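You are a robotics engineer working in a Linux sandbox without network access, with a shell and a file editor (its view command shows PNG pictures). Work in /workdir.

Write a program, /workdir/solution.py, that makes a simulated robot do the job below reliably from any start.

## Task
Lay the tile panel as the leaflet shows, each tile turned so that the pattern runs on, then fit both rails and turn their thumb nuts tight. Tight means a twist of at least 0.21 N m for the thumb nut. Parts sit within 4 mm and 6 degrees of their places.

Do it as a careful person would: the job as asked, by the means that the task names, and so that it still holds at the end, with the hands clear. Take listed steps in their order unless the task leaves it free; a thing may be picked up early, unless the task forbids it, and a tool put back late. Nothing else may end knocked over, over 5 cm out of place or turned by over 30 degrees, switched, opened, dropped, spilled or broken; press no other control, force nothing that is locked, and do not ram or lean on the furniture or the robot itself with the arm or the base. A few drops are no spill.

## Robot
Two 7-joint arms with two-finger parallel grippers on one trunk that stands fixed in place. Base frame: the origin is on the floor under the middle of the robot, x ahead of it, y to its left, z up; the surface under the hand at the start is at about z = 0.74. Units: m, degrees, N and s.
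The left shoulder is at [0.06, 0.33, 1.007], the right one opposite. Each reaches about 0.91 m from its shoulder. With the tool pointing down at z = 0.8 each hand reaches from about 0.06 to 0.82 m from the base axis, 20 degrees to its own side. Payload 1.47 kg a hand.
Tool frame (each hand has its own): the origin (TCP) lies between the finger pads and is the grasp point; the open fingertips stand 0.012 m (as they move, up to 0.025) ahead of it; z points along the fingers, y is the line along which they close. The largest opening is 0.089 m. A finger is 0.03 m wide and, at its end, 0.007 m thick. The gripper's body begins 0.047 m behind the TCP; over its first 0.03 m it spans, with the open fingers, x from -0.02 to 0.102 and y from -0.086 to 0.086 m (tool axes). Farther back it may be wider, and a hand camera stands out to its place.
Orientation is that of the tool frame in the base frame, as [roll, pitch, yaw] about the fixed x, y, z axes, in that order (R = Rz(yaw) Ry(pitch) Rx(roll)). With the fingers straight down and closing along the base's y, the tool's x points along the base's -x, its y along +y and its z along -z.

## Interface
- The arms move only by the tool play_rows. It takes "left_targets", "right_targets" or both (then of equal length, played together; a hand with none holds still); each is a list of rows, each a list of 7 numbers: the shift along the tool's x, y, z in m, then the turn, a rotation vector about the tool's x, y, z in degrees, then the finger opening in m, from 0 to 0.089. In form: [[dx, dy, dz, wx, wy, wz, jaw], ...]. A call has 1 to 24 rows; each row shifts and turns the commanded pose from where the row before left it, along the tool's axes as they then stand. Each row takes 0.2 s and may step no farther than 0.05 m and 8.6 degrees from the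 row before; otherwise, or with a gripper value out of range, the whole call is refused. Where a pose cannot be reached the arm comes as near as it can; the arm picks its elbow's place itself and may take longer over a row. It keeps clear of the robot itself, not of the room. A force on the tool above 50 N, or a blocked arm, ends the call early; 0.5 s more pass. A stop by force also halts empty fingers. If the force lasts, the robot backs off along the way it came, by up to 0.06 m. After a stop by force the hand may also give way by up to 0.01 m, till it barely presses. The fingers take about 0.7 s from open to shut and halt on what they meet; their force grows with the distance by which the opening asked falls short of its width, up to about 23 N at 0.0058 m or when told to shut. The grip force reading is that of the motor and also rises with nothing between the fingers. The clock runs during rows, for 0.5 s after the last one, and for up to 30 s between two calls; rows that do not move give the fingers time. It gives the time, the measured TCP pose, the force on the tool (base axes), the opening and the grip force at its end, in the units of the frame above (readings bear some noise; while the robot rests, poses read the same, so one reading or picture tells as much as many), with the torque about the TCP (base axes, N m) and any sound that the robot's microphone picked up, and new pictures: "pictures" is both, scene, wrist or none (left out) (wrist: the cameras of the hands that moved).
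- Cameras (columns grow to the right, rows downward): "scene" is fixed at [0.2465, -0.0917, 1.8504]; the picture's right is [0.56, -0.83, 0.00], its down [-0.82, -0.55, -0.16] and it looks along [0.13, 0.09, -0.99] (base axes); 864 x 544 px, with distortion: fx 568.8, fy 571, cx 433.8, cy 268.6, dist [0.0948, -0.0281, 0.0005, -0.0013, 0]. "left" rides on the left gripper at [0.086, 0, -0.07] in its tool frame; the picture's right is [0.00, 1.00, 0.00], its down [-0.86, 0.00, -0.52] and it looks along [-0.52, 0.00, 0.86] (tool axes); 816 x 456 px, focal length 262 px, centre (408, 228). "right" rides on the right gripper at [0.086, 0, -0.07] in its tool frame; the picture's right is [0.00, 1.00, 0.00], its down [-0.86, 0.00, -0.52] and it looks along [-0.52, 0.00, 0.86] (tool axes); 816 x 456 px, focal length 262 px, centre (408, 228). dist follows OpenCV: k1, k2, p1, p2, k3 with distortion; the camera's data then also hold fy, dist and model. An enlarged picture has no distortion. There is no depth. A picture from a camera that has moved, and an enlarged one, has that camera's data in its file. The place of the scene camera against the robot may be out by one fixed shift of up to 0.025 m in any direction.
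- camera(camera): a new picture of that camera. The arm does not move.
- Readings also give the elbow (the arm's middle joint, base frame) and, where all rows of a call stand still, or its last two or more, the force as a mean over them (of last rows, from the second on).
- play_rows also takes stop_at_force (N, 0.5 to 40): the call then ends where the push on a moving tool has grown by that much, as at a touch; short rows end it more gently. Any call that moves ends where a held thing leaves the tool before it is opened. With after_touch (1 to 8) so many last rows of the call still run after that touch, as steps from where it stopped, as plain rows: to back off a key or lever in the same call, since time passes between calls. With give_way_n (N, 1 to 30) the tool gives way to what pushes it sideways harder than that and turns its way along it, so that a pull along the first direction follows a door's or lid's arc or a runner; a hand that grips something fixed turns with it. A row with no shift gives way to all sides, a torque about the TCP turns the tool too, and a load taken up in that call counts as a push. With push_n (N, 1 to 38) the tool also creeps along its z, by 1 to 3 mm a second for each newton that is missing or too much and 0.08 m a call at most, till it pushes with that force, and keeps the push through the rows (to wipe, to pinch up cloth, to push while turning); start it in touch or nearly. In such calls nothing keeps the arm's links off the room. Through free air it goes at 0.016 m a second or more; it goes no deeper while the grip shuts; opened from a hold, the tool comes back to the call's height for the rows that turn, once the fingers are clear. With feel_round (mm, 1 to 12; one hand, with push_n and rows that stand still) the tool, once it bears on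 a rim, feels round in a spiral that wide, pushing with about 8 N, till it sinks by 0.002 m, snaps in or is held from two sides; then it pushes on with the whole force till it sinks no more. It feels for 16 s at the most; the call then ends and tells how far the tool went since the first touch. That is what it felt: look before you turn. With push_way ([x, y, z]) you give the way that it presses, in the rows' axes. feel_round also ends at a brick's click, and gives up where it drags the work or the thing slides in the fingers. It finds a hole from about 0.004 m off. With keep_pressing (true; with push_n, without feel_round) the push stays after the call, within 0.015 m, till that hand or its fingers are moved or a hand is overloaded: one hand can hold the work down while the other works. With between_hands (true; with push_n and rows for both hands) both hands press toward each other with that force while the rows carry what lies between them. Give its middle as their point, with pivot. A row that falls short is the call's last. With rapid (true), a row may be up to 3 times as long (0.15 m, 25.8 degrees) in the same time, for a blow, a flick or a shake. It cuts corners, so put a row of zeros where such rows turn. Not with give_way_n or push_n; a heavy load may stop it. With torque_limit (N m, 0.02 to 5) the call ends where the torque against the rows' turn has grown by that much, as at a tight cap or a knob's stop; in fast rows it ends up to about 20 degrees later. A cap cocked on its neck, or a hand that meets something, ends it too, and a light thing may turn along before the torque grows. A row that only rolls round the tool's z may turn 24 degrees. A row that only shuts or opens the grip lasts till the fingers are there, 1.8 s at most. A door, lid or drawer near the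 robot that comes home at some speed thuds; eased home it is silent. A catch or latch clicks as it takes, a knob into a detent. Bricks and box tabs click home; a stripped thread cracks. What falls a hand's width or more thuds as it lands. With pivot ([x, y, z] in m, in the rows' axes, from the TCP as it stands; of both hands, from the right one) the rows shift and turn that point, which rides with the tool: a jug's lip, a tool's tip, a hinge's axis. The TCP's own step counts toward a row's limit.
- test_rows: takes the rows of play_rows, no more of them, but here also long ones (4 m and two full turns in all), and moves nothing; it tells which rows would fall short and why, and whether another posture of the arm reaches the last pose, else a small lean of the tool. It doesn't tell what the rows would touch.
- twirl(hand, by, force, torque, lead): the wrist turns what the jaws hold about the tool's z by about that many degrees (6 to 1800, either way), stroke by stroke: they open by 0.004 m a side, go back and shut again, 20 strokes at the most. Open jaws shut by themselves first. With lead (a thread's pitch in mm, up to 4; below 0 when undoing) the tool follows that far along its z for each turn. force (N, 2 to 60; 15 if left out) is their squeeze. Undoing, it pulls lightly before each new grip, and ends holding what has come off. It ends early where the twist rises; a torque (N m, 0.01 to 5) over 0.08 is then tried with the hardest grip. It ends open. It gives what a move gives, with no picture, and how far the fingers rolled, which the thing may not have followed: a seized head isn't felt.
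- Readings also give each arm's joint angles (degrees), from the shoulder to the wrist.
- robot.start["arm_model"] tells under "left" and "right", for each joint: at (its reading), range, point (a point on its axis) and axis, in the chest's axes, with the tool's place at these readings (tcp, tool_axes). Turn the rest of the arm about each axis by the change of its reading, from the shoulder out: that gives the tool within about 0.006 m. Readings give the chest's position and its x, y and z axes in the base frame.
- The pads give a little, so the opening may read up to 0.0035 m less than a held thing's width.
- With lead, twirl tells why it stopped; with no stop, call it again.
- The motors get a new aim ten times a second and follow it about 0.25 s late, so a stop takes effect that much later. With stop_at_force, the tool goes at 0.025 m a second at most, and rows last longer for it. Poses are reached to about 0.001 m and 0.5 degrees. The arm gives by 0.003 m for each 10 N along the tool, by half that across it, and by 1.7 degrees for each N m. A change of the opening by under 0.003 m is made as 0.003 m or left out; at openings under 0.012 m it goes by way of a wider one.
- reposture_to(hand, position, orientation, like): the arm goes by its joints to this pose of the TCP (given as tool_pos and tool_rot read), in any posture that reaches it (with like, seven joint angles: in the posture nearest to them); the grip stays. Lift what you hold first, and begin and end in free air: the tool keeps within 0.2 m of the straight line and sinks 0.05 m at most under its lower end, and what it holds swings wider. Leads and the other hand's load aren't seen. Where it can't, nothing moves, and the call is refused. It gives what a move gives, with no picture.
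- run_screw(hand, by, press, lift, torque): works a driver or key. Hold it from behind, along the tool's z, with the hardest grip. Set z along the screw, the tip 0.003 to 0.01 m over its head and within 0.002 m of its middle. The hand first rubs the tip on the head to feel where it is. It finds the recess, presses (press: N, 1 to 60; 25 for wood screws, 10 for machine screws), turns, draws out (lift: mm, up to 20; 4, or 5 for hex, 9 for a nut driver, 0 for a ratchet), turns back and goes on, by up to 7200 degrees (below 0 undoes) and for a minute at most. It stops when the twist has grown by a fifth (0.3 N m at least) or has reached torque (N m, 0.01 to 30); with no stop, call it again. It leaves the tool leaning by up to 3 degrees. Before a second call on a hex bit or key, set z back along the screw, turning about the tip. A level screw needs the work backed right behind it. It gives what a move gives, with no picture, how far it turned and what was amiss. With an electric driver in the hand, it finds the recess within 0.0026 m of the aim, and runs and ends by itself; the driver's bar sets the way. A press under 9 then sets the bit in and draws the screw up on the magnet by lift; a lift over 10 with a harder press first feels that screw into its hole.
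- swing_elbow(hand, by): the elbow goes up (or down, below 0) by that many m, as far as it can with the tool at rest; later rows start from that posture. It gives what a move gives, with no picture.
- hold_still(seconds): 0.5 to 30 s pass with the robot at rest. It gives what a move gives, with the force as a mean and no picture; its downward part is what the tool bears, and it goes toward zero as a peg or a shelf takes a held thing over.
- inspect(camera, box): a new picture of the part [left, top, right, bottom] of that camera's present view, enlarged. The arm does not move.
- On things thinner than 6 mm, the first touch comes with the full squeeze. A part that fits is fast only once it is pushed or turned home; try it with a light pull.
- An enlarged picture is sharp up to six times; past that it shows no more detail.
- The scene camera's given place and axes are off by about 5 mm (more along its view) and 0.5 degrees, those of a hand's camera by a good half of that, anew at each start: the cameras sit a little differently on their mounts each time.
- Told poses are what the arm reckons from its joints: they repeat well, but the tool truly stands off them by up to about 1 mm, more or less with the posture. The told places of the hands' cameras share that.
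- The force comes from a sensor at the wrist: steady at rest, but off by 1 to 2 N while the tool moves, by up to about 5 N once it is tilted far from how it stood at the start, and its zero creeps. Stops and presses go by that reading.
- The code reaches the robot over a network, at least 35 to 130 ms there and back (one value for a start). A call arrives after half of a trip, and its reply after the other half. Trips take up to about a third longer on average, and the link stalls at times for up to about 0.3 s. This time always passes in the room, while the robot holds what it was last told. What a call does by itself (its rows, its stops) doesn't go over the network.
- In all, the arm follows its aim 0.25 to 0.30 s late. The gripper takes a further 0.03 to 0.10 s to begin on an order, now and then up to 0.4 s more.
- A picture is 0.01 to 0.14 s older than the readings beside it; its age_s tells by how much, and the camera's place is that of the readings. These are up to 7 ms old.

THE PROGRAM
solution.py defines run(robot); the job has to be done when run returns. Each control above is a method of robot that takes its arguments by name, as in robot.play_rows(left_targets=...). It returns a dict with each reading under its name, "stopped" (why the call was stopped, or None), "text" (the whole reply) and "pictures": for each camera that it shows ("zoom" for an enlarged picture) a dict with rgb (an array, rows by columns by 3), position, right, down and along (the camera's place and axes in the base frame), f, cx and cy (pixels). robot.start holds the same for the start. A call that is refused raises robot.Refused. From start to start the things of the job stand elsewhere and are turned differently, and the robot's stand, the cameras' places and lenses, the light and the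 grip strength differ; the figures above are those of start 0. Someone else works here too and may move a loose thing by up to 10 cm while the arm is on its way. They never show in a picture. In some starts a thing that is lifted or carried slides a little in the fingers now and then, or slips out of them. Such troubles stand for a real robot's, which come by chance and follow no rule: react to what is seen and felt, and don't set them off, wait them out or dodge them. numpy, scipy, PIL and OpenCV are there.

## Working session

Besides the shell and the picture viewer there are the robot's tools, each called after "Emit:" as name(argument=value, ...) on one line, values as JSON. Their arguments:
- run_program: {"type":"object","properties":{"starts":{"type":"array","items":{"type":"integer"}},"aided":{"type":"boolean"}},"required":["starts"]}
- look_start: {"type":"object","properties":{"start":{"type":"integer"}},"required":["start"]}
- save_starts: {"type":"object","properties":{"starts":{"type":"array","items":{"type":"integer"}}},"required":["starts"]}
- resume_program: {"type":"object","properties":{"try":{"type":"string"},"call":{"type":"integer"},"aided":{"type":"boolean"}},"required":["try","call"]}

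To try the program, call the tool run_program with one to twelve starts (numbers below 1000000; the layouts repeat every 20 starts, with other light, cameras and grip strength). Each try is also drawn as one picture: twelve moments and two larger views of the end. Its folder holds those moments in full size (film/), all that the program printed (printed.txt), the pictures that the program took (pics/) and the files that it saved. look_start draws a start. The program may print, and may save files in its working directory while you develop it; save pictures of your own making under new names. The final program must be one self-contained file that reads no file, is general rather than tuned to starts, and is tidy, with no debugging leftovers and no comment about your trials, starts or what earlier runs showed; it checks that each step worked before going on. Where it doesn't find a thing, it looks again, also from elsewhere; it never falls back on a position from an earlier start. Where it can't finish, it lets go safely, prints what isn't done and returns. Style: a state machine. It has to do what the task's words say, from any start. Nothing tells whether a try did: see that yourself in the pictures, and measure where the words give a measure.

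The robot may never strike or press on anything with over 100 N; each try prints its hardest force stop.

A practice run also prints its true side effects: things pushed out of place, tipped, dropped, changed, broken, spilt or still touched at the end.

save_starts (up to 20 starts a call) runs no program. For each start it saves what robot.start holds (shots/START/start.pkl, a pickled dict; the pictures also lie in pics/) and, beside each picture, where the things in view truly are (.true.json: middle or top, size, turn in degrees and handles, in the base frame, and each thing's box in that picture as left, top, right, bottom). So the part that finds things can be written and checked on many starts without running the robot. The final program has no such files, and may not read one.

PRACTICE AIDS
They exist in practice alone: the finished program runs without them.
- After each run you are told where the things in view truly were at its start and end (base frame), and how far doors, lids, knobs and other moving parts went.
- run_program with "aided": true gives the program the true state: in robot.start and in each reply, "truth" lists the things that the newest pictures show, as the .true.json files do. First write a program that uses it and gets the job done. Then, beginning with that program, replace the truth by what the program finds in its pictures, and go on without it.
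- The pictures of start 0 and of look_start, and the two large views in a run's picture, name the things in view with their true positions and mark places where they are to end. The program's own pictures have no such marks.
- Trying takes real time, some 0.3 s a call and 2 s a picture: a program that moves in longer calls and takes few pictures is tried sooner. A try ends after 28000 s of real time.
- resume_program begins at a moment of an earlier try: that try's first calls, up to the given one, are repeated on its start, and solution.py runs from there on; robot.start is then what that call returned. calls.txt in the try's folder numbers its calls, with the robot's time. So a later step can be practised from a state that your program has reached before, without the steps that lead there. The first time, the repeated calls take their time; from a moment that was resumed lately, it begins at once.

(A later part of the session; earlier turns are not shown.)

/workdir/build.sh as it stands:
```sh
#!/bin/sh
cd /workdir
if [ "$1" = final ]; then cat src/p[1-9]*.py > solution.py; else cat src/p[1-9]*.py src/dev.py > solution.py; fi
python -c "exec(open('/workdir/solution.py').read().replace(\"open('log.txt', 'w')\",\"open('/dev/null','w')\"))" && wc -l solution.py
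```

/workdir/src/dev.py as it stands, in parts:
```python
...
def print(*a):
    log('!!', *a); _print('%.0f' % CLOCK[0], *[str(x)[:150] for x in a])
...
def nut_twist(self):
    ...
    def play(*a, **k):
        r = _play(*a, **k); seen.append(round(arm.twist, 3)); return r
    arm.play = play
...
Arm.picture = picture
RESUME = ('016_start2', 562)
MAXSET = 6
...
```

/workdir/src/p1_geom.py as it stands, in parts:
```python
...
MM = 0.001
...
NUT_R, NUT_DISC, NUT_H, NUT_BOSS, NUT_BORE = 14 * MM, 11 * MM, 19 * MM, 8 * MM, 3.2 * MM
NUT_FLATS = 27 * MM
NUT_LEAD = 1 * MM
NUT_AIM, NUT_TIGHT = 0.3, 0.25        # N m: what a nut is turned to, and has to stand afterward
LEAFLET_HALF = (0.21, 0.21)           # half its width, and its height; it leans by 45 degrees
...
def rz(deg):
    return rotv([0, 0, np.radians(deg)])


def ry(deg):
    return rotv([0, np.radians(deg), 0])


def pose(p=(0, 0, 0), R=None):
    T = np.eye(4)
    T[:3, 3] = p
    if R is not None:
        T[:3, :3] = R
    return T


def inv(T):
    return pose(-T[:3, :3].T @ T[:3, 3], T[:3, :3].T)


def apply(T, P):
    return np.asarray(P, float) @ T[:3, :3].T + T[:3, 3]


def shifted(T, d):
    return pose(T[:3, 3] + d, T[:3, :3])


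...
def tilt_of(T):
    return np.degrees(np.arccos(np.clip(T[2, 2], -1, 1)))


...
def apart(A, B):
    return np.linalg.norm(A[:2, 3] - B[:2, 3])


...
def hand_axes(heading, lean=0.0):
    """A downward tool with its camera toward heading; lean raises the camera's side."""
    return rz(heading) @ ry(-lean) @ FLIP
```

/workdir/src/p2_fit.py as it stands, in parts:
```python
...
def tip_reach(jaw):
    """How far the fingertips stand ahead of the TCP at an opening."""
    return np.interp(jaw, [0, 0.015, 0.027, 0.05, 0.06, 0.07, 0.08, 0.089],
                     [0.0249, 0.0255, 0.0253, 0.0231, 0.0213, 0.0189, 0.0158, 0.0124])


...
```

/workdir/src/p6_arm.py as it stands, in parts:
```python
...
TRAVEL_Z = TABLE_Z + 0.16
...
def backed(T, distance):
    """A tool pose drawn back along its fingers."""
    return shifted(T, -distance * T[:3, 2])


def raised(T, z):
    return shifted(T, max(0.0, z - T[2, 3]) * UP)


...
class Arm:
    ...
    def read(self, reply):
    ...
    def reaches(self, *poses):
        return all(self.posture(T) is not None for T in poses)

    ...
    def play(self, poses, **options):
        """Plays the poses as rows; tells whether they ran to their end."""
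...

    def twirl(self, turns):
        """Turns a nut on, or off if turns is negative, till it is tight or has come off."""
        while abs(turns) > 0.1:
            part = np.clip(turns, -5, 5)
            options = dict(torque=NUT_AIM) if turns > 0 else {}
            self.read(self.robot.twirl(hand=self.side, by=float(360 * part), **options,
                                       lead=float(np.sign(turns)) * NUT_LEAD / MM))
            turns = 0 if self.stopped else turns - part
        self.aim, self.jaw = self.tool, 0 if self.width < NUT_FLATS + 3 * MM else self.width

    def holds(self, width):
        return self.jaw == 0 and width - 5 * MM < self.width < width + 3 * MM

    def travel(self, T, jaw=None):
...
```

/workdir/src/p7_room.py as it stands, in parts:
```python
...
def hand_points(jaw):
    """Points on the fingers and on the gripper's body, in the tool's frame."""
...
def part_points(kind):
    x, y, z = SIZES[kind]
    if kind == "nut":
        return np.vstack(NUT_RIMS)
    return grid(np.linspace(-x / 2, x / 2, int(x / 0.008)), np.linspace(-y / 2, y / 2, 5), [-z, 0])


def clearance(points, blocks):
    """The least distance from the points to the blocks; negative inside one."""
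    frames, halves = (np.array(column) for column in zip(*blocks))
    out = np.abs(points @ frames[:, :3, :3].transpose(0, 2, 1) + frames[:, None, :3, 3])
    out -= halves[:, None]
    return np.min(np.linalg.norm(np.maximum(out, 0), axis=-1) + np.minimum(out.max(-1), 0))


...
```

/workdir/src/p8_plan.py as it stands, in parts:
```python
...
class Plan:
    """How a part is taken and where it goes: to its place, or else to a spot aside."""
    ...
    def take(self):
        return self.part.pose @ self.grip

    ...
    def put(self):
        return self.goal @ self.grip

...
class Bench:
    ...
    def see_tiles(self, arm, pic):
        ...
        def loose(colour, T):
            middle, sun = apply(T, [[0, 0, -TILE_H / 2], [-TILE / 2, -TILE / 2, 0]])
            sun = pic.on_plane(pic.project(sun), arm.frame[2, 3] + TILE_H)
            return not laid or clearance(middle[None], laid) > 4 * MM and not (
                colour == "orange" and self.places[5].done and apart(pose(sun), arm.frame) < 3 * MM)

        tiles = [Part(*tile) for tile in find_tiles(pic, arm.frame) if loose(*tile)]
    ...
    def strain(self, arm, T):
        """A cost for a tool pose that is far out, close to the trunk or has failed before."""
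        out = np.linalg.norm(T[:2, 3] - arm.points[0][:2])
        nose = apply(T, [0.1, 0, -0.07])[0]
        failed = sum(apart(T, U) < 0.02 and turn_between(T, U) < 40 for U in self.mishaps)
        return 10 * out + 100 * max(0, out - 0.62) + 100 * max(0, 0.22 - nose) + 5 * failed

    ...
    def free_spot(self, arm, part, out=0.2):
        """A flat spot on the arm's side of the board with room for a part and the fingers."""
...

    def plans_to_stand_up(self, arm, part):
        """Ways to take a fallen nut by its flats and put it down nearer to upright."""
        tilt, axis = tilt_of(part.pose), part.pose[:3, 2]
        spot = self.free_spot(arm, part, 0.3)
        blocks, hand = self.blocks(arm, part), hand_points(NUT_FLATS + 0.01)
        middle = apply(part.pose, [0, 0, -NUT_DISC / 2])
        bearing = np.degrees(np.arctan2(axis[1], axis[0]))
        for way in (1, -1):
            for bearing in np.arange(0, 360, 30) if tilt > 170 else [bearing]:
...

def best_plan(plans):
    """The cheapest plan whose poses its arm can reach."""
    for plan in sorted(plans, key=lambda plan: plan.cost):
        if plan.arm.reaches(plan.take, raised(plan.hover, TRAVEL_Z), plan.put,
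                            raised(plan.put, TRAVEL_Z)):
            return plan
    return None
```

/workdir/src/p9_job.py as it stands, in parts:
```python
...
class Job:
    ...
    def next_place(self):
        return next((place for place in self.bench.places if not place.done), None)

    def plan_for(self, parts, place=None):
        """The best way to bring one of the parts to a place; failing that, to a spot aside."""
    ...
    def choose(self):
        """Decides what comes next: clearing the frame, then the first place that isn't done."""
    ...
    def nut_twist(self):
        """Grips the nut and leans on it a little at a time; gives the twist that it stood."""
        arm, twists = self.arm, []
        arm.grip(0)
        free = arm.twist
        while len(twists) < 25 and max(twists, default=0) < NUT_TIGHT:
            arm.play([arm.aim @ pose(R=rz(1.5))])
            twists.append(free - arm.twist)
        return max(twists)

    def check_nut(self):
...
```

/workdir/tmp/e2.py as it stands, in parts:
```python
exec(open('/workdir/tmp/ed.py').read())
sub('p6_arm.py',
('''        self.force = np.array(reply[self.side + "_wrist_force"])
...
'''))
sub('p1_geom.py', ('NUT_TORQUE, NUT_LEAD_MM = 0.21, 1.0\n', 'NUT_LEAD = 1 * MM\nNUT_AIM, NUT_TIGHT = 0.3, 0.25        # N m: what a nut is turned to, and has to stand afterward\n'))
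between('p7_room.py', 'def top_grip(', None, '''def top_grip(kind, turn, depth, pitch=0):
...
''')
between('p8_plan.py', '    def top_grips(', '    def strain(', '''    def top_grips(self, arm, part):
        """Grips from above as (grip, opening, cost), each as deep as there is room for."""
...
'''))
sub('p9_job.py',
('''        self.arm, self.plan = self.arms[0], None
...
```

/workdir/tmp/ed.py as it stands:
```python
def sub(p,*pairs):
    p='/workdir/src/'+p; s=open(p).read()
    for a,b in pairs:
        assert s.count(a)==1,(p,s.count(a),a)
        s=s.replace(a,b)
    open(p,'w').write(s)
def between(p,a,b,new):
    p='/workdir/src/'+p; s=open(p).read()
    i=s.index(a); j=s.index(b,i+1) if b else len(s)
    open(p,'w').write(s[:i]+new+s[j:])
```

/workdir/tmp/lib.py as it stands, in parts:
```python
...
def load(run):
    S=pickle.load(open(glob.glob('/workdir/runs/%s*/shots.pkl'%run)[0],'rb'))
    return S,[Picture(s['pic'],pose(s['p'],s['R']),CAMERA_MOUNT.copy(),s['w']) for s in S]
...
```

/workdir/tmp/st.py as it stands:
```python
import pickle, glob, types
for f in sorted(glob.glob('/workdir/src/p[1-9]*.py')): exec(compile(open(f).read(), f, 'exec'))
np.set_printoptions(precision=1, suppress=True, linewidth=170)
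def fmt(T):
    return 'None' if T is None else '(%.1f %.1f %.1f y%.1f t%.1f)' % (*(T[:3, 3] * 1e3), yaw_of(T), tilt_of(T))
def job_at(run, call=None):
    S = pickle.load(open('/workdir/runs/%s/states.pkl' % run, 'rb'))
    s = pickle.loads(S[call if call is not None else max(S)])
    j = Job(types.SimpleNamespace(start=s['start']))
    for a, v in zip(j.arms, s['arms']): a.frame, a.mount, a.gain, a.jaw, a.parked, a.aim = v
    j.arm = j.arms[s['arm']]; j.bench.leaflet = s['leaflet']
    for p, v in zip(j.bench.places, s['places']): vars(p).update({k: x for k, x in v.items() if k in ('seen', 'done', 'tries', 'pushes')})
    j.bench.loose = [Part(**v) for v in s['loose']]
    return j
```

```bash
cd /workdir; cat runs/017_start2/log.txt | grep -v "#[0-9]* \(grasp\|carry\|measure\|approach\|inspect\|recover\)" | cut -c1-500
```

```text
   0.0 plan right nut (705.6 -361.9 759.5 y0.0 t0.0) -> the right nut grip (0.0 0.0 19.8 y0.0 t0.0) open 43 cost 20.6 gap None
   0.0 #562 examine_nut left
 904.7 plan left nut (559.5 360.5 770.7 y0.0 t0.0) -> the right nut grip (0.0 0.0 16.3 y0.0 t0.0) open 43 cost 24.1 gap None
 904.7 #571 examine_nut right
 924.1 plan left nut (556.9 362.0 771.3 y0.0 t0.2) -> the right nut grip (0.0 0.0 16.3 y0.0 t0.0) open 43 cost 24.1 gap None
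 933.0   seen (557.0 361.9 771.2 y-0.0 t0.4) truth-est [  -3.9 -334.8   10.3] open 43
 936.1    feel ok off [ 0.1  0.1 -0.2] F [ 0.1 -0.1  0.2]
 943.6 #590 start_nut left
 943.6   in hand (-0.35 -0.13 0.16 | 0.64 0.25 -0.00) w 27.6 truth-est [-24.4  36.9 -37.3]
 947.2    feel HIT off [ 0.4 -0.1  6.1] F [-0.4 -0.2  0.2]
1010.6    #594 twirl {'hand': 'left', 'by': 1800.0, 'torque': 0.3, 'lead': 1.0} fingers rolled: 1120.0 / strokes: 7 [[0.5284, -0.1622, 0.8134]]
1070.1    #595 twirl {'hand': 'left', 'by': 949.9370373888047, 'torque': 0.3, 'lead': 1.0} fingers rolled: 900.0 / strokes: 6 [[0.5278, -0.1626, 0.8115]]
1070.1 #595 check_nut left
1076.2    feel HIT off [0.  0.4 4.3] F [-0.2  0.4  0.7]
1081.1    feel ok off [-0.2 -0.4  0. ] F [0.2 0.2 0.2]
1081.1 #602 nut_twist left
1103.6    twist 0.04007400795616102 [np.float64(-0.01), np.float64(-0.05), np.float64(-0.02), np.float64(-0.03), np.float64(-0.02), np.float64(-0.05), np.float64(-0.03), np.float64(-0.01), np.float64(-0.05), np.float64(-0.05), np.float64(-0.04), np.float64(-0.03), np.float64(-0.03), np.float64(-0.04), np.float64(-0.03), np.float64(-0.05), np.float64(-0.05), np.float64(-0.05), np.float64(-0.04), np.float64(-0.01), np.float64(0.01), np.float64(-0.049), np.float64(-0.049), np.float64(-0.03), np.flo
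1128.1    #629 stopped: the twist at the wrist rose to the torque asked for
1128.1    #629 twirl {'hand': 'left', 'by': 647.9494943413728, 'torque': 0.3, 'lead': 1.0} fingers rolled: 124.0 / strokes: 3 [[0.5283, -0.1628, 0.8089]]
1128.1 #629 check_nut left
1133.7    feel HIT off [ 0.  -0.1  3.9] F [0.  0.1 0.7]
1138.4    feel ok off [0.  0.6 0.6] F [0.4 0.1 0. ]
1138.4 #636 nut_twist left
1140.5    twist 0.3200158997993939 [np.float64(-0.15), np.float64(-0.47)]
1143.1 #640 search left
1155.4   loose nut(713, -366) ora(563, -39)
1155.4 #644 search left
1166.4   loose nut(713, -366) ora(563, -39)
1166.4 #649 search right
1176.9   loose nut(713, -366)
1176.9 #654 search left
1188.1   loose nut(706, -368)
1188.1 plan right nut (707.0 -368.3 759.5 y0.0 t0.0) -> the near nut grip (0.0 0.0 19.8 y0.0 t0.0) open 43 cost 20.1 gap None
1188.1 #659 examine_nut right
1199.1 #666 search right
1210.1   loose nut(713, -366)
1210.1 #672 search left
1217.9   loose nut(713, -366)
1217.9 #677 search right
1225.7   loose nut(713, -366)
1225.7 #682 search left
1235.5   loose nut(707, -366)
1235.5 plan right nut (707.0 -366.9 759.5 y0.0 t0.0) -> the near nut grip (0.0 0.0 19.8 y0.0 t0.0) open 43 cost 20.1 gap None
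1235.5 #687 examine_nut right
1246.1 #694 search right
1255.7   loose nut(713, -366)
1255.7 #700 search left
1262.0   loose nut(713, -366)
1262.0 #705 search right
1268.7   loose nut(713, -366)
1268.7 #710 search left
1277.3   loose nut(706, -364)
1277.3 plan right nut (706.3 -364.3 759.5 y0.0 t0.0) -> the near nut grip (0.0 0.0 19.8 y0.0 t0.0) open 43 cost 20.0 gap None
1277.3 #715 examine_nut right
1287.3 #722 search right
1301.0   loose nut(713, -366)
1301.0 #728 search left
1314.6   loose nut(713, -366)
1314.6 #733 search right
1328.2   loose nut(713, -366)
1328.2 #738 search left
1339.7   loose nut(713, -366) nut(990, -180)
1339.7 #743 search right
1353.2   loose nut(713, -366) nut(990, -180)
1353.2 #748 search left
1366.1   loose nut(990, -180) nut(707, -361)
1366.1 plan right nut (707.5 -361.8 759.5 y0.0 t0.0) -> the near nut grip (0.0 0.0 19.8 y0.0 t0.0) open 43 cost 20.1 gap None
1366.1 #753 examine_nut right
1376.9 #760 search right
1390.6   loose nut(990, -180) nut(713, -366)
1390.6 #766 search left
1403.1   loose nut(990, -180) nut(705, -363)
1403.1 plan right nut (706.0 -363.7 759.5 y0.0 t0.0) -> the near nut grip (0.0 0.0 19.8 y0.0 t0.0) open 43 cost 20.0 gap None
1403.1 #771 examine_nut right
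1413.9 #778 search right
1427.5   loose nut(990, -180) nut(713, -366)
1427.5 #784 search left
1439.2   loose nut(990, -180) nut(713, -366)
1439.2 #789 search right
1451.2   loose nut(990, -180) nut(713, -366)
1451.2 #794 search left
1463.1   loose nut(990, -180) nut(713, -366)
1463.1 #799 search right
1463.1   loose nut(990, -180) nut(713, -366)
1463.1 #799 finish right
1470.7 !! Not done: the near nut
1470.7 real 674 cpu 91
```

```bash
cd /workdir && cat > tmp/t9.py <<'EOF'
exec(open('/workdir/tmp/st.py').read())
import time
j = job_at('017_start2', 666); place = j.next_place()
p=[p for p in j.bench.loose if p.kind=='nut'][0]; print(fmt(p.pose), p.pose[:3,2], p.examined)
arm=j.arms[1]
t=time.time(); P=list(j.bench.plans_to_stand_up(arm,p)); print(len(P), time.time()-t)
for pl in sorted(P,key=lambda q:q.cost)[:10]: print(round(pl.cost,1), pl.take[:3,2], [arm.reaches(T) for T in (pl.take, raised(pl.hover,TRAVEL_Z), pl.put, raised(pl.put,TRAVEL_Z))])
L=j.bench.leaflet; j.bench.leaflet=None
P=list(j.bench.plans_to_stand_up(arm,p)); print(len(P))
for pl in sorted(P,key=lambda q:q.cost)[:10]: print(round(pl.cost,1), pl.take[:3,2], [arm.reaches(T) for T in (pl.take, raised(pl.hover,TRAVEL_Z), pl.put, raised(pl.put,TRAVEL_Z))])
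EOF
python tmp/t9.py; cat tmp/v.py; python tmp/v.py 017_start2 659 662 665 654 2>&1 | tail -3; python - <<'EOF'
import pickle
M=pickle.load(open('/workdir/runs/017_start2/meta.pkl','rb')); print([m['n'] for m in M])
EOF
```

```text
(713.7 -366.8 757.2 y-5.2 t55.7) [ 0.8 -0.2  0.6] True
60 0.22018074989318848
8.3 [-0.6  0.1 -0.8] [False, False, True, True]
8.4 [-0.6  0.1 -0.8] [False, False, True, True]
8.5 [-0.6  0.1 -0.8] [False, False, True, True]
8.5 [-0.6  0.1 -0.8] [False, False, True, True]
8.5 [-0.6  0.1 -0.8] [False, False, True, True]
8.6 [-0.6  0.1 -0.8] [False, False, True, True]
8.7 [-0.7  0.1 -0.7] [False, False, True, True]
8.7 [-0.7  0.1 -0.7] [False, False, True, True]
8.7 [-0.7  0.1 -0.7] [False, False, True, True]
10.3 [-0.5  0.1 -0.9] [False, False, True, True]
60
8.3 [-0.6  0.1 -0.8] [False, False, True, True]
8.4 [-0.6  0.1 -0.8] [False, False, True, True]
8.5 [-0.6  0.1 -0.8] [False, False, True, True]
8.5 [-0.6  0.1 -0.8] [False, False, True, True]
8.5 [-0.6  0.1 -0.8] [False, False, True, True]
8.6 [-0.6  0.1 -0.8] [False, False, True, True]
8.7 [-0.7  0.1 -0.7] [False, False, True, True]
8.7 [-0.7  0.1 -0.7] [False, False, True, True]
8.7 [-0.7  0.1 -0.7] [False, False, True, True]
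10.3 [-0.5  0.1 -0.9] [False, False, True, True]
exec(open('/workdir/tmp/lib.py').read())
M,get=run_pics(sys.argv[1])
ns=[m['n'] for m in M]
sel=[min(n for n in ns if n>=int(a)) for a in sys.argv[2:]]
print(sel)
c=2 if len(sel)<=4 else 3
mosaic([get(n).raw for n in sel],'tmp/a.png',min(c,len(sel)),0.8 if c==2 else 0.6)
[659, 662, 666, 654]
[567, 571, 577, 581, 585, 591, 644, 649, 654, 659, 662, 666, 672, 677, 682, 687, 690, 694, 700, 705, 710, 715, 718, 722, 728, 733, 738, 743, 748, 753, 756, 760, 766, 771, 774, 778, 784, 789, 794, 799]
```

View /workdir/tmp/a.png

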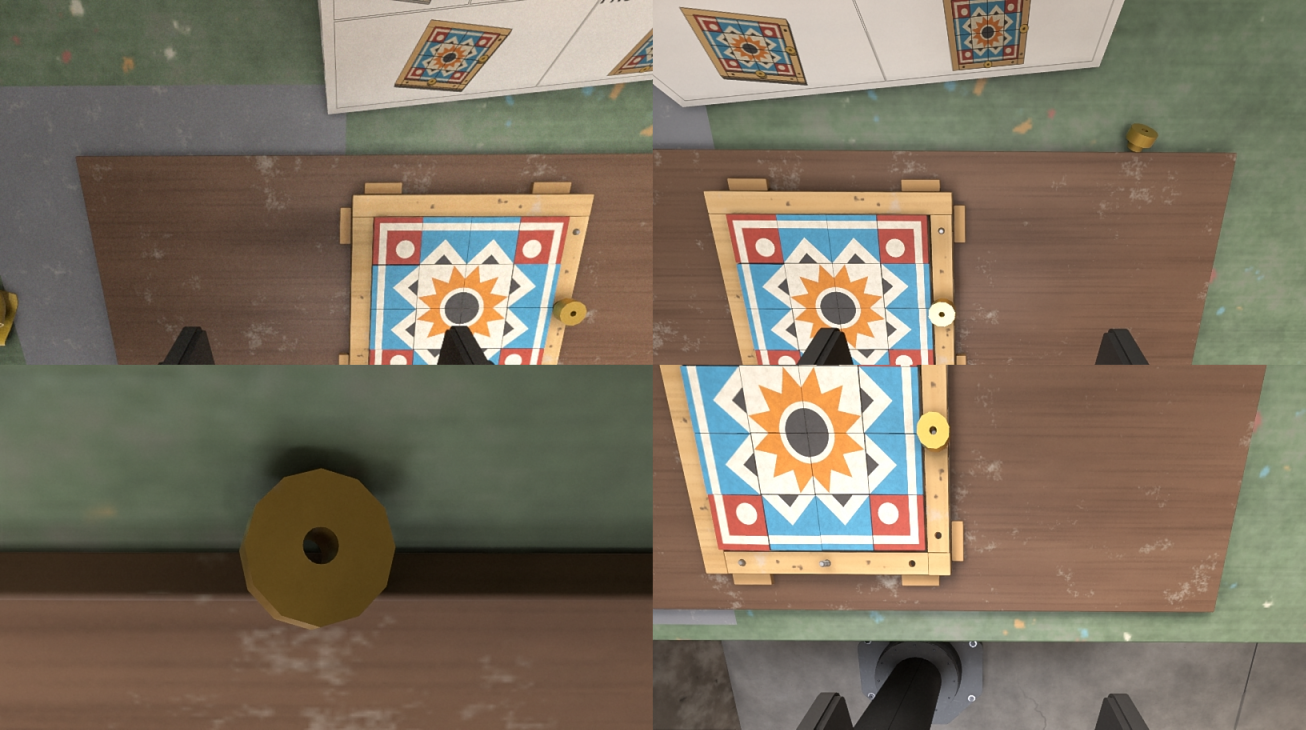

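```bash
cd /workdir && cat > tmp/e3.py <<'EOF'
exec(open('/workdir/tmp/ed.py').read())
between('p8_plan.py', '    def plans_to_stand_up(', 'def best_plan(', '''    def side_grips(self, arm, part):
        """Grips on a fallen nut's flats as (way, back, grip, cost).

        The tool leans by back toward the nut's axis; way is 1 if its camera is on that side.
        """
        blocks, hand = self.blocks(arm, part), hand_points(NUT_FLATS + 0.01)
        middle, axis = apply(part.pose, [0, 0, -NUT_DISC / 2]), part.pose[:3, 2]
        bearings = [np.degrees(np.arctan2(axis[1], axis[0]))]
        for bearing in range(0, 360, 45) if tilt_of(part.pose) > 170 else bearings:
            for way, back in [(1, b) for b in range(-10, 26, 5)] + [(-1, b) for b in range(-10, 56, 5)]:
                R = hand_axes(bearing + 90 * (1 - way), -way * back)
                for reach, shift in itertools.product((9, 7, 5, 3), (0, 4, -4, 8, -8)):
                    take = pose(middle + R @ [shift * MM, 0, reach * MM - tip_reach(NUT_FLATS)], R)
                    if clearance(apply(take, hand), blocks) > MM:
                        yield way, back, inv(part.pose) @ take, 9 - reach + 0.4 * abs(shift)

    def plans_to_stand_up(self, arm, part):
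        """Ways to take a fallen nut and put it down upright, or at least nearer to that."""
        spot, hand = self.free_spot(arm, part, 0.28), hand_points(NUT_FLATS + 0.01)
        for way, back, grip, cost in self.side_grips(arm, part):
            if not arm.reaches(part.pose @ grip):
                continue
            for over in range(55 if way > 0 else 25, -11, -5):
                left = tilt_of(part.pose) - back - over
                goal = pose(R=hand_axes(0, way * over)) @ inv(grip)
                points = apply(goal, part_points("nut"))
                goal = shifted(goal, -np.r_[points.mean(0)[:2], points[:, 2].min()])
                if left >= 0 and apply(goal @ grip, hand)[:, 2].min() > MM:
                    break
            cost += 0.5 * max(0, left - 8) + 10 * (left > 24) + (abs(back) + abs(over)) / 15
            for heading in (0, 90 * arm.sign, -90 * arm.sign):
                plan = Plan(arm, part, grip, NUT_FLATS + 0.012, pose(spot, rz(heading)) @ goal, cost)
                plan.cost += self.strain(arm, plan.take) + self.strain(arm, plan.put)
                if clearance(apply(plan.put, hand), self.blocks(arm, part)) > 0:
                    yield plan


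''')
sub('p8_plan.py', ('''            return not laid or clearance(middle[None], laid) > 4 * MM and not (
                colour == "orange" and self.places[5].done and apart(pose(sun), arm.frame) < 3 * MM)
''', '''            if all(p.seen is not None for p in self.places if p.kind == colour):
                return False
            if colour == "orange" and self.places[5].done and apart(pose(sun), arm.frame) < 5 * MM:
                return False
            return not laid or clearance(middle[None], laid) > 4 * MM
'''))
between('p6_arm.py', '    def twirl(', '    def holds(', '''    def twirl(self, turns):
        """Turns a nut on, or off if turns is negative, till it is tight or has come off."""
        way = float(np.sign(turns))
        options = dict(lead=way * NUT_LEAD / MM, **(dict(torque=NUT_AIM) if way > 0 else {}))
        for _ in range(6):
            reply = self.robot.twirl(hand=self.side, by=360 * way * min(way * turns, 3), **options)
            self.read(reply)
            turns -= way * abs(reply["fingers rolled"]) / 360
            if self.stopped or way * turns < 0.25:
                break
        self.aim, self.jaw = self.tool, 0 if self.width < NUT_FLATS + 3 * MM else self.width

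''')
sub('p9_job.py', ('''        arm, twists = self.arm, []
        arm.grip(0)
        free = arm.twist
        while len(twists) < 25 and max(twists, default=0) < NUT_TIGHT:
            arm.play([arm.aim @ pose(R=rz(1.5))])
            twists.append(free - arm.twist)
        return max(twists)
''', '''        arm, free = self.arm, self.arm.twist
        arm.grip(0)
        for _ in range(30):
            if free - arm.twist >= NUT_TIGHT:
                break
            arm.play([arm.aim @ pose(R=rz(0.6 if free - arm.twist > 0.05 else 1.2))])
        return free - arm.twist
'''))
sub('p1_geom.py', ('0.3, 0.25 ', '0.3, 0.27 '))
sub('dev.py', ("seen.append(round(arm.twist, 3))", "seen.append(round(float(arm.twist), 2))"), ("RESUME = ('016_start2', 562)", "RESUME = ('016_start2', 562)"))
EOF
python tmp/e3.py && ./build.sh && cat > tmp/t9.py <<'EOF'
exec(open('/workdir/tmp/st.py').read())
import time
j = job_at('017_start2', 666); place = j.next_place()
p=[p for p in j.bench.loose if p.kind=='nut'][0]; print(fmt(p.pose), p.pose[:3,2], p.examined)
t=time.time(); j.choose(); pl=j.plan; print(time.time()-t, pl.cost, pl.take[:3,2], pl.put[:3,2], fmt(pl.goal), fmt(pl.take))
for tilt in (56,90,180):
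  for x,y,z in ((0.55,-0.3,0.752),(0.3,-0.33,0.74),(0.33,0.3,0.74),(0.72,-0.45,0.74),(0.5,0.55,0.74)):
    row=[]
    for b in range(0,360,60):
        T=pose(R=rz(b)@ry(tilt)); P=apply(T,part_points('nut')); p.pose=shifted(T,np.array([x,y,z])-[*P.mean(0)[:2],P[:,2].min()])
        t=time.time(); pl=j.plan_for([p],place); row.append('none' if pl is None else '%s c%.0f t%.0f %.0fs'%(pl.arm.side[0],pl.cost,tilt_of(pl.goal),time.time()-t))
        if tilt==180: break
    print(tilt,x,y,row)
EOF
python tmp/t9.py
```

```text
1898 solution.py
(713.7 -366.8 757.2 y-5.2 t55.7) [ 0.8 -0.2  0.6] True
3.5852575302124023 21.475050548486323 [-0.  0. -1.] [ 0.8  0.  -0.6] (490.5 -329.1 771.6 y6.9 t0.7) (717.0 -367.5 770.4 y26.6 t180.0)
56 0.55 -0.3 ['r c14 t11 6s', 'r c14 t11 7s', 'r c14 t11 7s', 'r c14 t11 7s', 'r c14 t11 7s', 'r c14 t11 7s']
56 0.3 -0.33 ['r c11 t11 6s', 'r c11 t11 7s', 'r c11 t11 7s', 'l c28 t11 5s', 'r c11 t11 7s', 'r c11 t11 7s']
56 0.33 0.3 ['l c12 t11 6s', 'l c15 t1 4s', 'l c11 t11 7s', 'l c19 t21 6s', 'l c12 t11 6s', 'l c15 t1 4s']
56 0.72 -0.45 ['r c23 t11 8s', 'r c26 t1 4s', 'none', 'r c20 t11 7s', 'none', 'r c28 t11 4s']
56 0.5 0.55 ['l c14 t11 8s', 'l c14 t11 8s', 'l c14 t11 7s', 'l c14 t11 8s', 'l c14 t11 8s', 'l c14 t11 8s']
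90 0.55 -0.3 ['r c21 t10 6s', 'r c21 t10 7s', 'r c21 t10 7s', 'r c21 t10 7s', 'r c21 t10 8s', 'r c21 t10 8s']
90 0.3 -0.33 ['r c19 t10 6s', 'r c19 t10 7s', 'r c18 t10 7s', 'l c48 t25 6s', 'r c18 t10 8s', 'r c19 t10 7s']
90 0.33 0.3 ['l c19 t10 6s', 'l c27 t20 3s', 'l c19 t10 7s', 'r c33 t20 6s', 'l c19 t10 6s', 'l c27 t20 3s']
90 0.72 -0.45 ['r c44 t30 8s', 'r c33 t20 4s', 'none', 'r c26 t10 6s', 'none', 'r c55 t45 4s']
90 0.5 0.55 ['l c21 t10 6s', 'l c21 t10 7s', 'l c19 t10 8s', 'l c19 t10 7s', 'l c19 t10 8s', 'l c19 t10 8s']
180 0.55 -0.3 ['r c85 t120 17s']
180 0.3 -0.33 ['r c83 t120 17s']
180 0.33 0.3 ['l c81 t115 13s']
180 0.72 -0.45 ['r c92 t120 11s']
180 0.5 0.55 ['l c83 t115 17s']
```

```bash
cd /workdir && cat > tmp/e4.py <<'EOF'
exec(open('/workdir/tmp/ed.py').read())
between('p8_plan.py', '    def side_grips(', 'def best_plan(', '''    def side_grips(self, arm, part):
        """Grips on a fallen nut's flats as (way, back, grip, cost).

        The tool leans by back toward the nut's axis; way is 1 if its camera is on that side.
        """
        blocks, hand = self.blocks(arm, part), hand_points(NUT_FLATS + 0.01)
        middle, axis = apply(part.pose, [0, 0, -NUT_DISC / 2]), part.pose[:3, 2]
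        bearings = [np.degrees(np.arctan2(axis[1], axis[0]))]
        leans = [(1, back) for back in range(-10, 26, 5)]
        leans += [(-1, back) for back in range(-10, 56, 5)]
        for bearing, (way, back) in itertools.product(
                range(0, 360, 60) if tilt_of(part.pose) > 170 else bearings, leans):
            R = hand_axes(bearing + 90 * (1 - way), -way * back)
            if not arm.reaches(backed(pose(middle, R), 0.02)):
                continue
            for reach, shift in itertools.product((9, 7, 5, 3, 0.5), (0, 4, -4, 8, -8)):
                take = pose(middle + R @ [shift * MM, 0, reach * MM - tip_reach(NUT_FLATS)], R)
                if clearance(apply(take, hand), blocks) > 0.7 * MM:
                    yield way, back, inv(part.pose) @ take, (9 - reach) ** 2 / 5 + 0.4 * abs(shift)

    def plans_to_stand_up(self, arm, part):
        """Ways to take a fallen nut and put it down upright, or at least nearer to that."""
        spot, blocks = self.free_spot(arm, part, 0.28), self.blocks(arm, part)
        hand = hand_points(NUT_FLATS + 0.01)
        for way, back, grip, cost in self.side_grips(arm, part):
            for over in range(55 if way > 0 else 25, -11, -5):
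                left = tilt_of(part.pose) - back - over
                goal = pose(R=hand_axes(0, way * over)) @ inv(grip)
                points = apply(goal, part_points("nut"))
                goal = shifted(goal, -np.r_[points.mean(0)[:2], points[:, 2].min()])
                if left >= 0 and apply(goal @ grip, hand)[:, 2].min() > MM:
                    break
            cost += np.interp(left, [8, 22, 28, 108, 118, 180], [0, 7, 20, 40, 70, 90])
            for heading in (0, 90 * arm.sign, -90 * arm.sign):
                plan = Plan(arm, part, grip, NUT_FLATS + 0.012, pose(spot, rz(heading)) @ goal,
                            cost + (abs(back) + abs(over)) / 15)
                plan.cost += self.strain(arm, plan.take) + self.strain(arm, plan.put)
                if clearance(apply(plan.put, hand), blocks) > 0:
                    yield plan


''')
EOF
python tmp/e4.py && ./build.sh && python tmp/t9.py
```

```text
1902 solution.py
(713.7 -366.8 757.2 y-5.2 t55.7) [ 0.8 -0.2  0.6] True
0.8365042209625244 21.475050548486323 [-0.  0. -1.] [ 0.8  0.  -0.6] (490.5 -329.1 771.6 y6.9 t0.7) (717.0 -367.5 770.4 y26.6 t180.0)
56 0.55 -0.3 ['r c13 t6 2s', 'r c13 t6 3s', 'r c13 t6 4s', 'r c13 t6 3s', 'r c13 t6 4s', 'r c13 t6 3s']
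56 0.3 -0.33 ['r c11 t6 3s', 'r c11 t6 6s', 'r c11 t6 4s', 'l c28 t6 2s', 'r c11 t6 4s', 'r c11 t6 3s']
56 0.33 0.3 ['l c11 t6 3s', 'l c12 t11 3s', 'l c11 t6 5s', 'r c23 t6 3s', 'l c11 t6 5s', 'l c12 t11 4s']
56 0.72 -0.45 ['r c23 t1 1s', 'r c24 t6 2s', 'r c34 t1 1s', 'r c19 t6 2s', 'r c34 t1 1s', 'r c29 t11 1s']
56 0.5 0.55 ['l c13 t6 3s', 'l c13 t6 4s', 'l c13 t6 3s', 'l c13 t6 3s', 'l c13 t6 3s', 'l c13 t6 4s']
90 0.55 -0.3 ['r c20 t15 2s', 'r c20 t15 3s', 'r c20 t15 4s', 'r c20 t15 3s', 'r c20 t15 3s', 'r c20 t15 3s']
90 0.3 -0.33 ['r c18 t15 3s', 'r c18 t15 5s', 'r c18 t15 4s', 'r c38 t65 2s', 'r c18 t15 3s', 'r c18 t15 3s']
90 0.33 0.3 ['l c18 t15 3s', 'l c28 t20 2s', 'l c18 t15 4s', 'r c32 t20 3s', 'l c18 t15 5s', 'l c28 t20 3s']
90 0.72 -0.45 ['r c43 t30 1s', 'r c34 t20 2s', 'r c55 t35 1s', 'r c25 t10 2s', 'r c56 t35 1s', 'r c46 t35 1s']
90 0.5 0.55 ['l c20 t15 3s', 'l c20 t15 3s', 'l c18 t10 3s', 'l c18 t10 3s', 'l c18 t10 3s', 'l c18 t10 3s']
180 0.55 -0.3 ['r c74 t110 9s']
180 0.3 -0.33 ['r c72 t110 10s']
180 0.33 0.3 ['l c66 t105 9s']
180 0.72 -0.45 ['r c80 t110 5s']
180 0.5 0.55 ['l c68 t105 9s']
```

Emit:
resume_program(try="016_start2", call=562, aided=true)

```text
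start 2: the program ran to its end; ended at 1408 s after 142 calls; force stops 0; side effects: none; picture: runs/018_start2/film.png
truly, at the start (base frame, m): little red tile middle [0.361, 0.384, 0.756], turned -31.0 degrees; little blue tile middle [0.488, 0.233, 0.76], turned -178.0 degrees; little blue tile middle [0.37, 0.13, 0.76], turned -144.0 degrees; little red tile middle [0.376, -0.24, 0.76], turned -98.0 degrees; little blue tile middle [0.419, -0.341, 0.76], turned 11.0 degrees; little orange tile middle [0.406, -0.421, 0.76], turned -91.0 degrees; little orange tile middle [0.488, 0.145, 0.76], turned -92.0 degrees; little blue tile middle [0.488, -0.333, 0.76], turned 88.0 degrees; little blue tile middle [0.566, 0.126, 0.76], turned -146.0 degrees; little orange tile middle [0.57, -0.333, 0.76], turned 88.0 degrees; little orange tile middle [0.57, -0.245, 0.76], turned 178.0 degrees; little blue tile middle [0.574, 0.305, 0.76], turned 10.0 degrees; little red tile middle [0.367, 0.284, 0.76], turned 142.0 degrees; little blue tile middle [0.488, 0.397, 0.748], turned -176.0 degrees; little blue tile middle [0.488, -0.245, 0.76], turned -90.0 degrees; little red tile middle [0.558, -0.44, 0.76], turned -51.0 degrees
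truly, at the end (base frame, m): little red tile middle [0.453, 0.026, 0.772], turned -1.0 degrees; little blue tile middle [0.504, -0.125, 0.772], turned 180.0 degrees; little blue tile middle [0.554, 0.026, 0.772], turned 0.0 degrees; little red tile middle [0.605, -0.124, 0.772], turned 180.0 degrees; little blue tile middle [0.605, -0.024, 0.772], turned -90.0 degrees; little orange tile middle [0.554, -0.024, 0.772], turned -90.0 degrees; little orange tile middle [0.504, -0.024, 0.772], turned 0.0 degrees; little blue tile middle [0.605, -0.074, 0.772], turned -90.0 degrees; little blue tile middle [0.453, -0.024, 0.772], turned 90.0 degrees; little orange tile middle [0.554, -0.074, 0.772], turned -180.0 degrees; little orange tile middle [0.504, -0.074, 0.772], turned 90.0 degrees; little blue tile middle [0.454, -0.074, 0.772], turned 90.0 degrees; little red tile middle [0.605, 0.026, 0.772], turned -90.0 degrees; little blue tile middle [0.503, 0.026, 0.772], turned 0.0 degrees; little blue tile middle [0.555, -0.124, 0.772], turned 180.0 degrees; little red tile middle [0.454, -0.125, 0.772], turned 90.0 degrees
1408 The panel is laid and fastened.
```

```bash
cd /workdir; cat runs/018_start2/log.txt | grep -v "#[0-9]* \(grasp\|carry\|measure\|approach\|inspect\|recover\)" | cut -c1-400
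```

```text
   0.0 plan right nut (705.6 -361.9 759.5 y0.0 t0.0) -> the right nut grip (0.0 0.0 19.8 y0.0 t0.0) open 43 cost 20.6 gap None
   0.0 #562 examine_nut left
 904.5 plan left nut (559.5 360.5 770.7 y0.0 t0.0) -> the right nut grip (0.0 0.0 16.3 y0.0 t0.0) open 43 cost 24.1 gap None
 904.5 #571 examine_nut right
 923.5 plan left nut (556.8 361.9 771.2 y0.0 t0.1) -> the right nut grip (0.0 0.0 16.3 y0.0 t0.0) open 43 cost 24.1 gap None
 932.8   seen (556.8 361.6 771.1 y0.0 t0.3) truth-est [  -3.7 -334.6   10.4] open 43
 935.8    feel ok off [-0.1  0.1 -0.4] F [ 0.1  0.  -0.1]
 943.2 #590 start_nut left
 943.2   in hand (-0.98 -0.15 0.15 | 0.03 0.45 -0.00) w 27.6 truth-est [-24.3  36.8 -36.9]
 946.9    feel HIT off [-0.1 -0.2  6.1] F [ 0.  -0.3  0.2]
1009.6    #594 twirl {'hand': 'left', 'by': 1080.0, 'lead': 1.0, 'torque': 0.3} fingers rolled: 1080.0 / strokes: 7 [[0.5282, -0.1629, 0.8129]]
1070.2    #595 twirl {'hand': 'left', 'by': 1080.0, 'lead': 1.0, 'torque': 0.3} fingers rolled: 940.0 / strokes: 6 [[0.5281, -0.1634, 0.8102]]
1094.9    #596 stopped: the twist at the wrist rose to the torque asked for
1094.9    #596 twirl {'hand': 'left', 'by': np.float64(701.427584171249), 'lead': 1.0, 'torque': 0.3} fingers rolled: 145.0 / strokes: 3 [[0.5269, -0.1631, 0.8101]]
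1094.9 #596 check_nut left
1100.9    feel HIT off [ 0.  -0.2  3.9] F [ 0.1 -0.1  0.3]
1106.0    feel ok off [ 0.1  0.2 -0.1] F [0.  0.1 0. ]
1106.0 #603 nut_twist left
1109.1    twist 0.3899627467111277 [-0.14, -0.23, -0.41]
1111.8 plan right nut (713.5 -367.6 758.3 y-5.0 t55.7) -> aside (490.5 -329.1 771.6 y6.6 t0.7) grip (-8.9 1.0 10.3 y-6.6 t55.7) open 39 cost 21.5 gap None
1126.8   seen (713.9 -367.0 757.8 y-5.1 t54.9) truth-est [-101.3  241.4   19.7] open 34
1129.8    feel ok off [ 0.3 -0.   0.3] F [ 0.9  0.1 -0.1]
1135.3 #619 set_aside right
1138.2    feel HIT off [0.9 0.2 4.2] F [-0.3 -0.7  0.7]
1146.4 plan right nut (490.7 -329.9 771.5 y0.0 t0.0) -> the near nut grip (0.0 0.0 16.3 y0.0 t0.0) open 43 cost 11.1 gap None
1146.4 #627 examine_nut right
1160.4 plan right nut (491.0 -329.3 771.5 y0.0 t0.7) -> the near nut grip (0.0 0.0 16.3 y0.0 t0.0) open 43 cost 11.1 gap None
1169.3   seen (491.1 -329.3 771.5 y-0.0 t0.4) truth-est [ 12.9 204.3  10. ] open 43
1172.4    feel ok off [ 0.2  0.2 -0.5] F [0.9 0.2 0.2]
1178.7 #643 start_nut right
1178.7   in hand (-0.67 0.19 -0.21 | 0.24 0.38 -0.00) w 26.0 truth-est [ 37.7 -24.  -38.1]
1181.9    feel HIT off [ 0.2 -0.1 10.5] F [ 0.5  0.1 -0.4]
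1190.4    #647 stopped: stopped in row 2 (right hand): it sank and bears again, or is held from two sides; the commanded pose is now the measured one
1190.4    #647 play_rows {'push_n': 3, 'feel_round': 3} right joints allow a turn about the tool's z of: [230.0, -160.0] / the right tool went since the first touch: [0.0001, -0.0003, 0.0] [[0.4159, -0.0492, 0.815]]
1254.1    #648 twirl {'hand': 'right', 'by': 1080.0, 'lead': 1.0, 'torque': 0.3} fingers rolled: 1080.0 / strokes: 7 [[0.4164, -0.0496, 0.813]]
1314.8    #649 twirl {'hand': 'right', 'by': 1080.0, 'lead': 1.0, 'torque': 0.3} fingers rolled: 930.0 / strokes: 6 [[0.4161, -0.05, 0.8108]]
1347.5    #650 stopped: the twist at the wrist rose to the torque asked for
1347.5    #650 twirl {'hand': 'right', 'by': np.float64(480.4267268233818), 'lead': 1.0, 'torque': 0.3} fingers rolled: 182.0 / strokes: 4 [[0.4164, -0.0497, 0.8105]]
1347.5 #650 check_nut right
1353.1    feel HIT off [ 0.5 -0.3  3.9] F [0.8 0.7 0.5]
1358.0    feel ok off [-0.6  0.3 -0.5] F [0.8 0.4 0. ]
1358.0 #657 nut_twist right
1360.1    twist 0.4102160607338878 [-0.12, -0.43]
1395.6    extra [-0.44, -0.44, -0.41, -0.38, -0.37, -0.33, -0.25, -0.23, -0.27, -0.18, -0.19, -0.18, -0.14, -0.12, -0.1, -0.01, -0.04, 0.0, 0.08, 0.07, -0.16, -0.4, -0.43, -0.42, -0.39, -0.27, -0.39, -0.38, -0.32, -0.31, -0.29, -0.29, -0.25, -0.21, -0.19, -0.16, -0.16, -0.05, -0.07, -0.06]
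1398.2 #701 finish right
1407.8 !! The panel is laid and fastened.
1407.8 real 559 cpu 28
```

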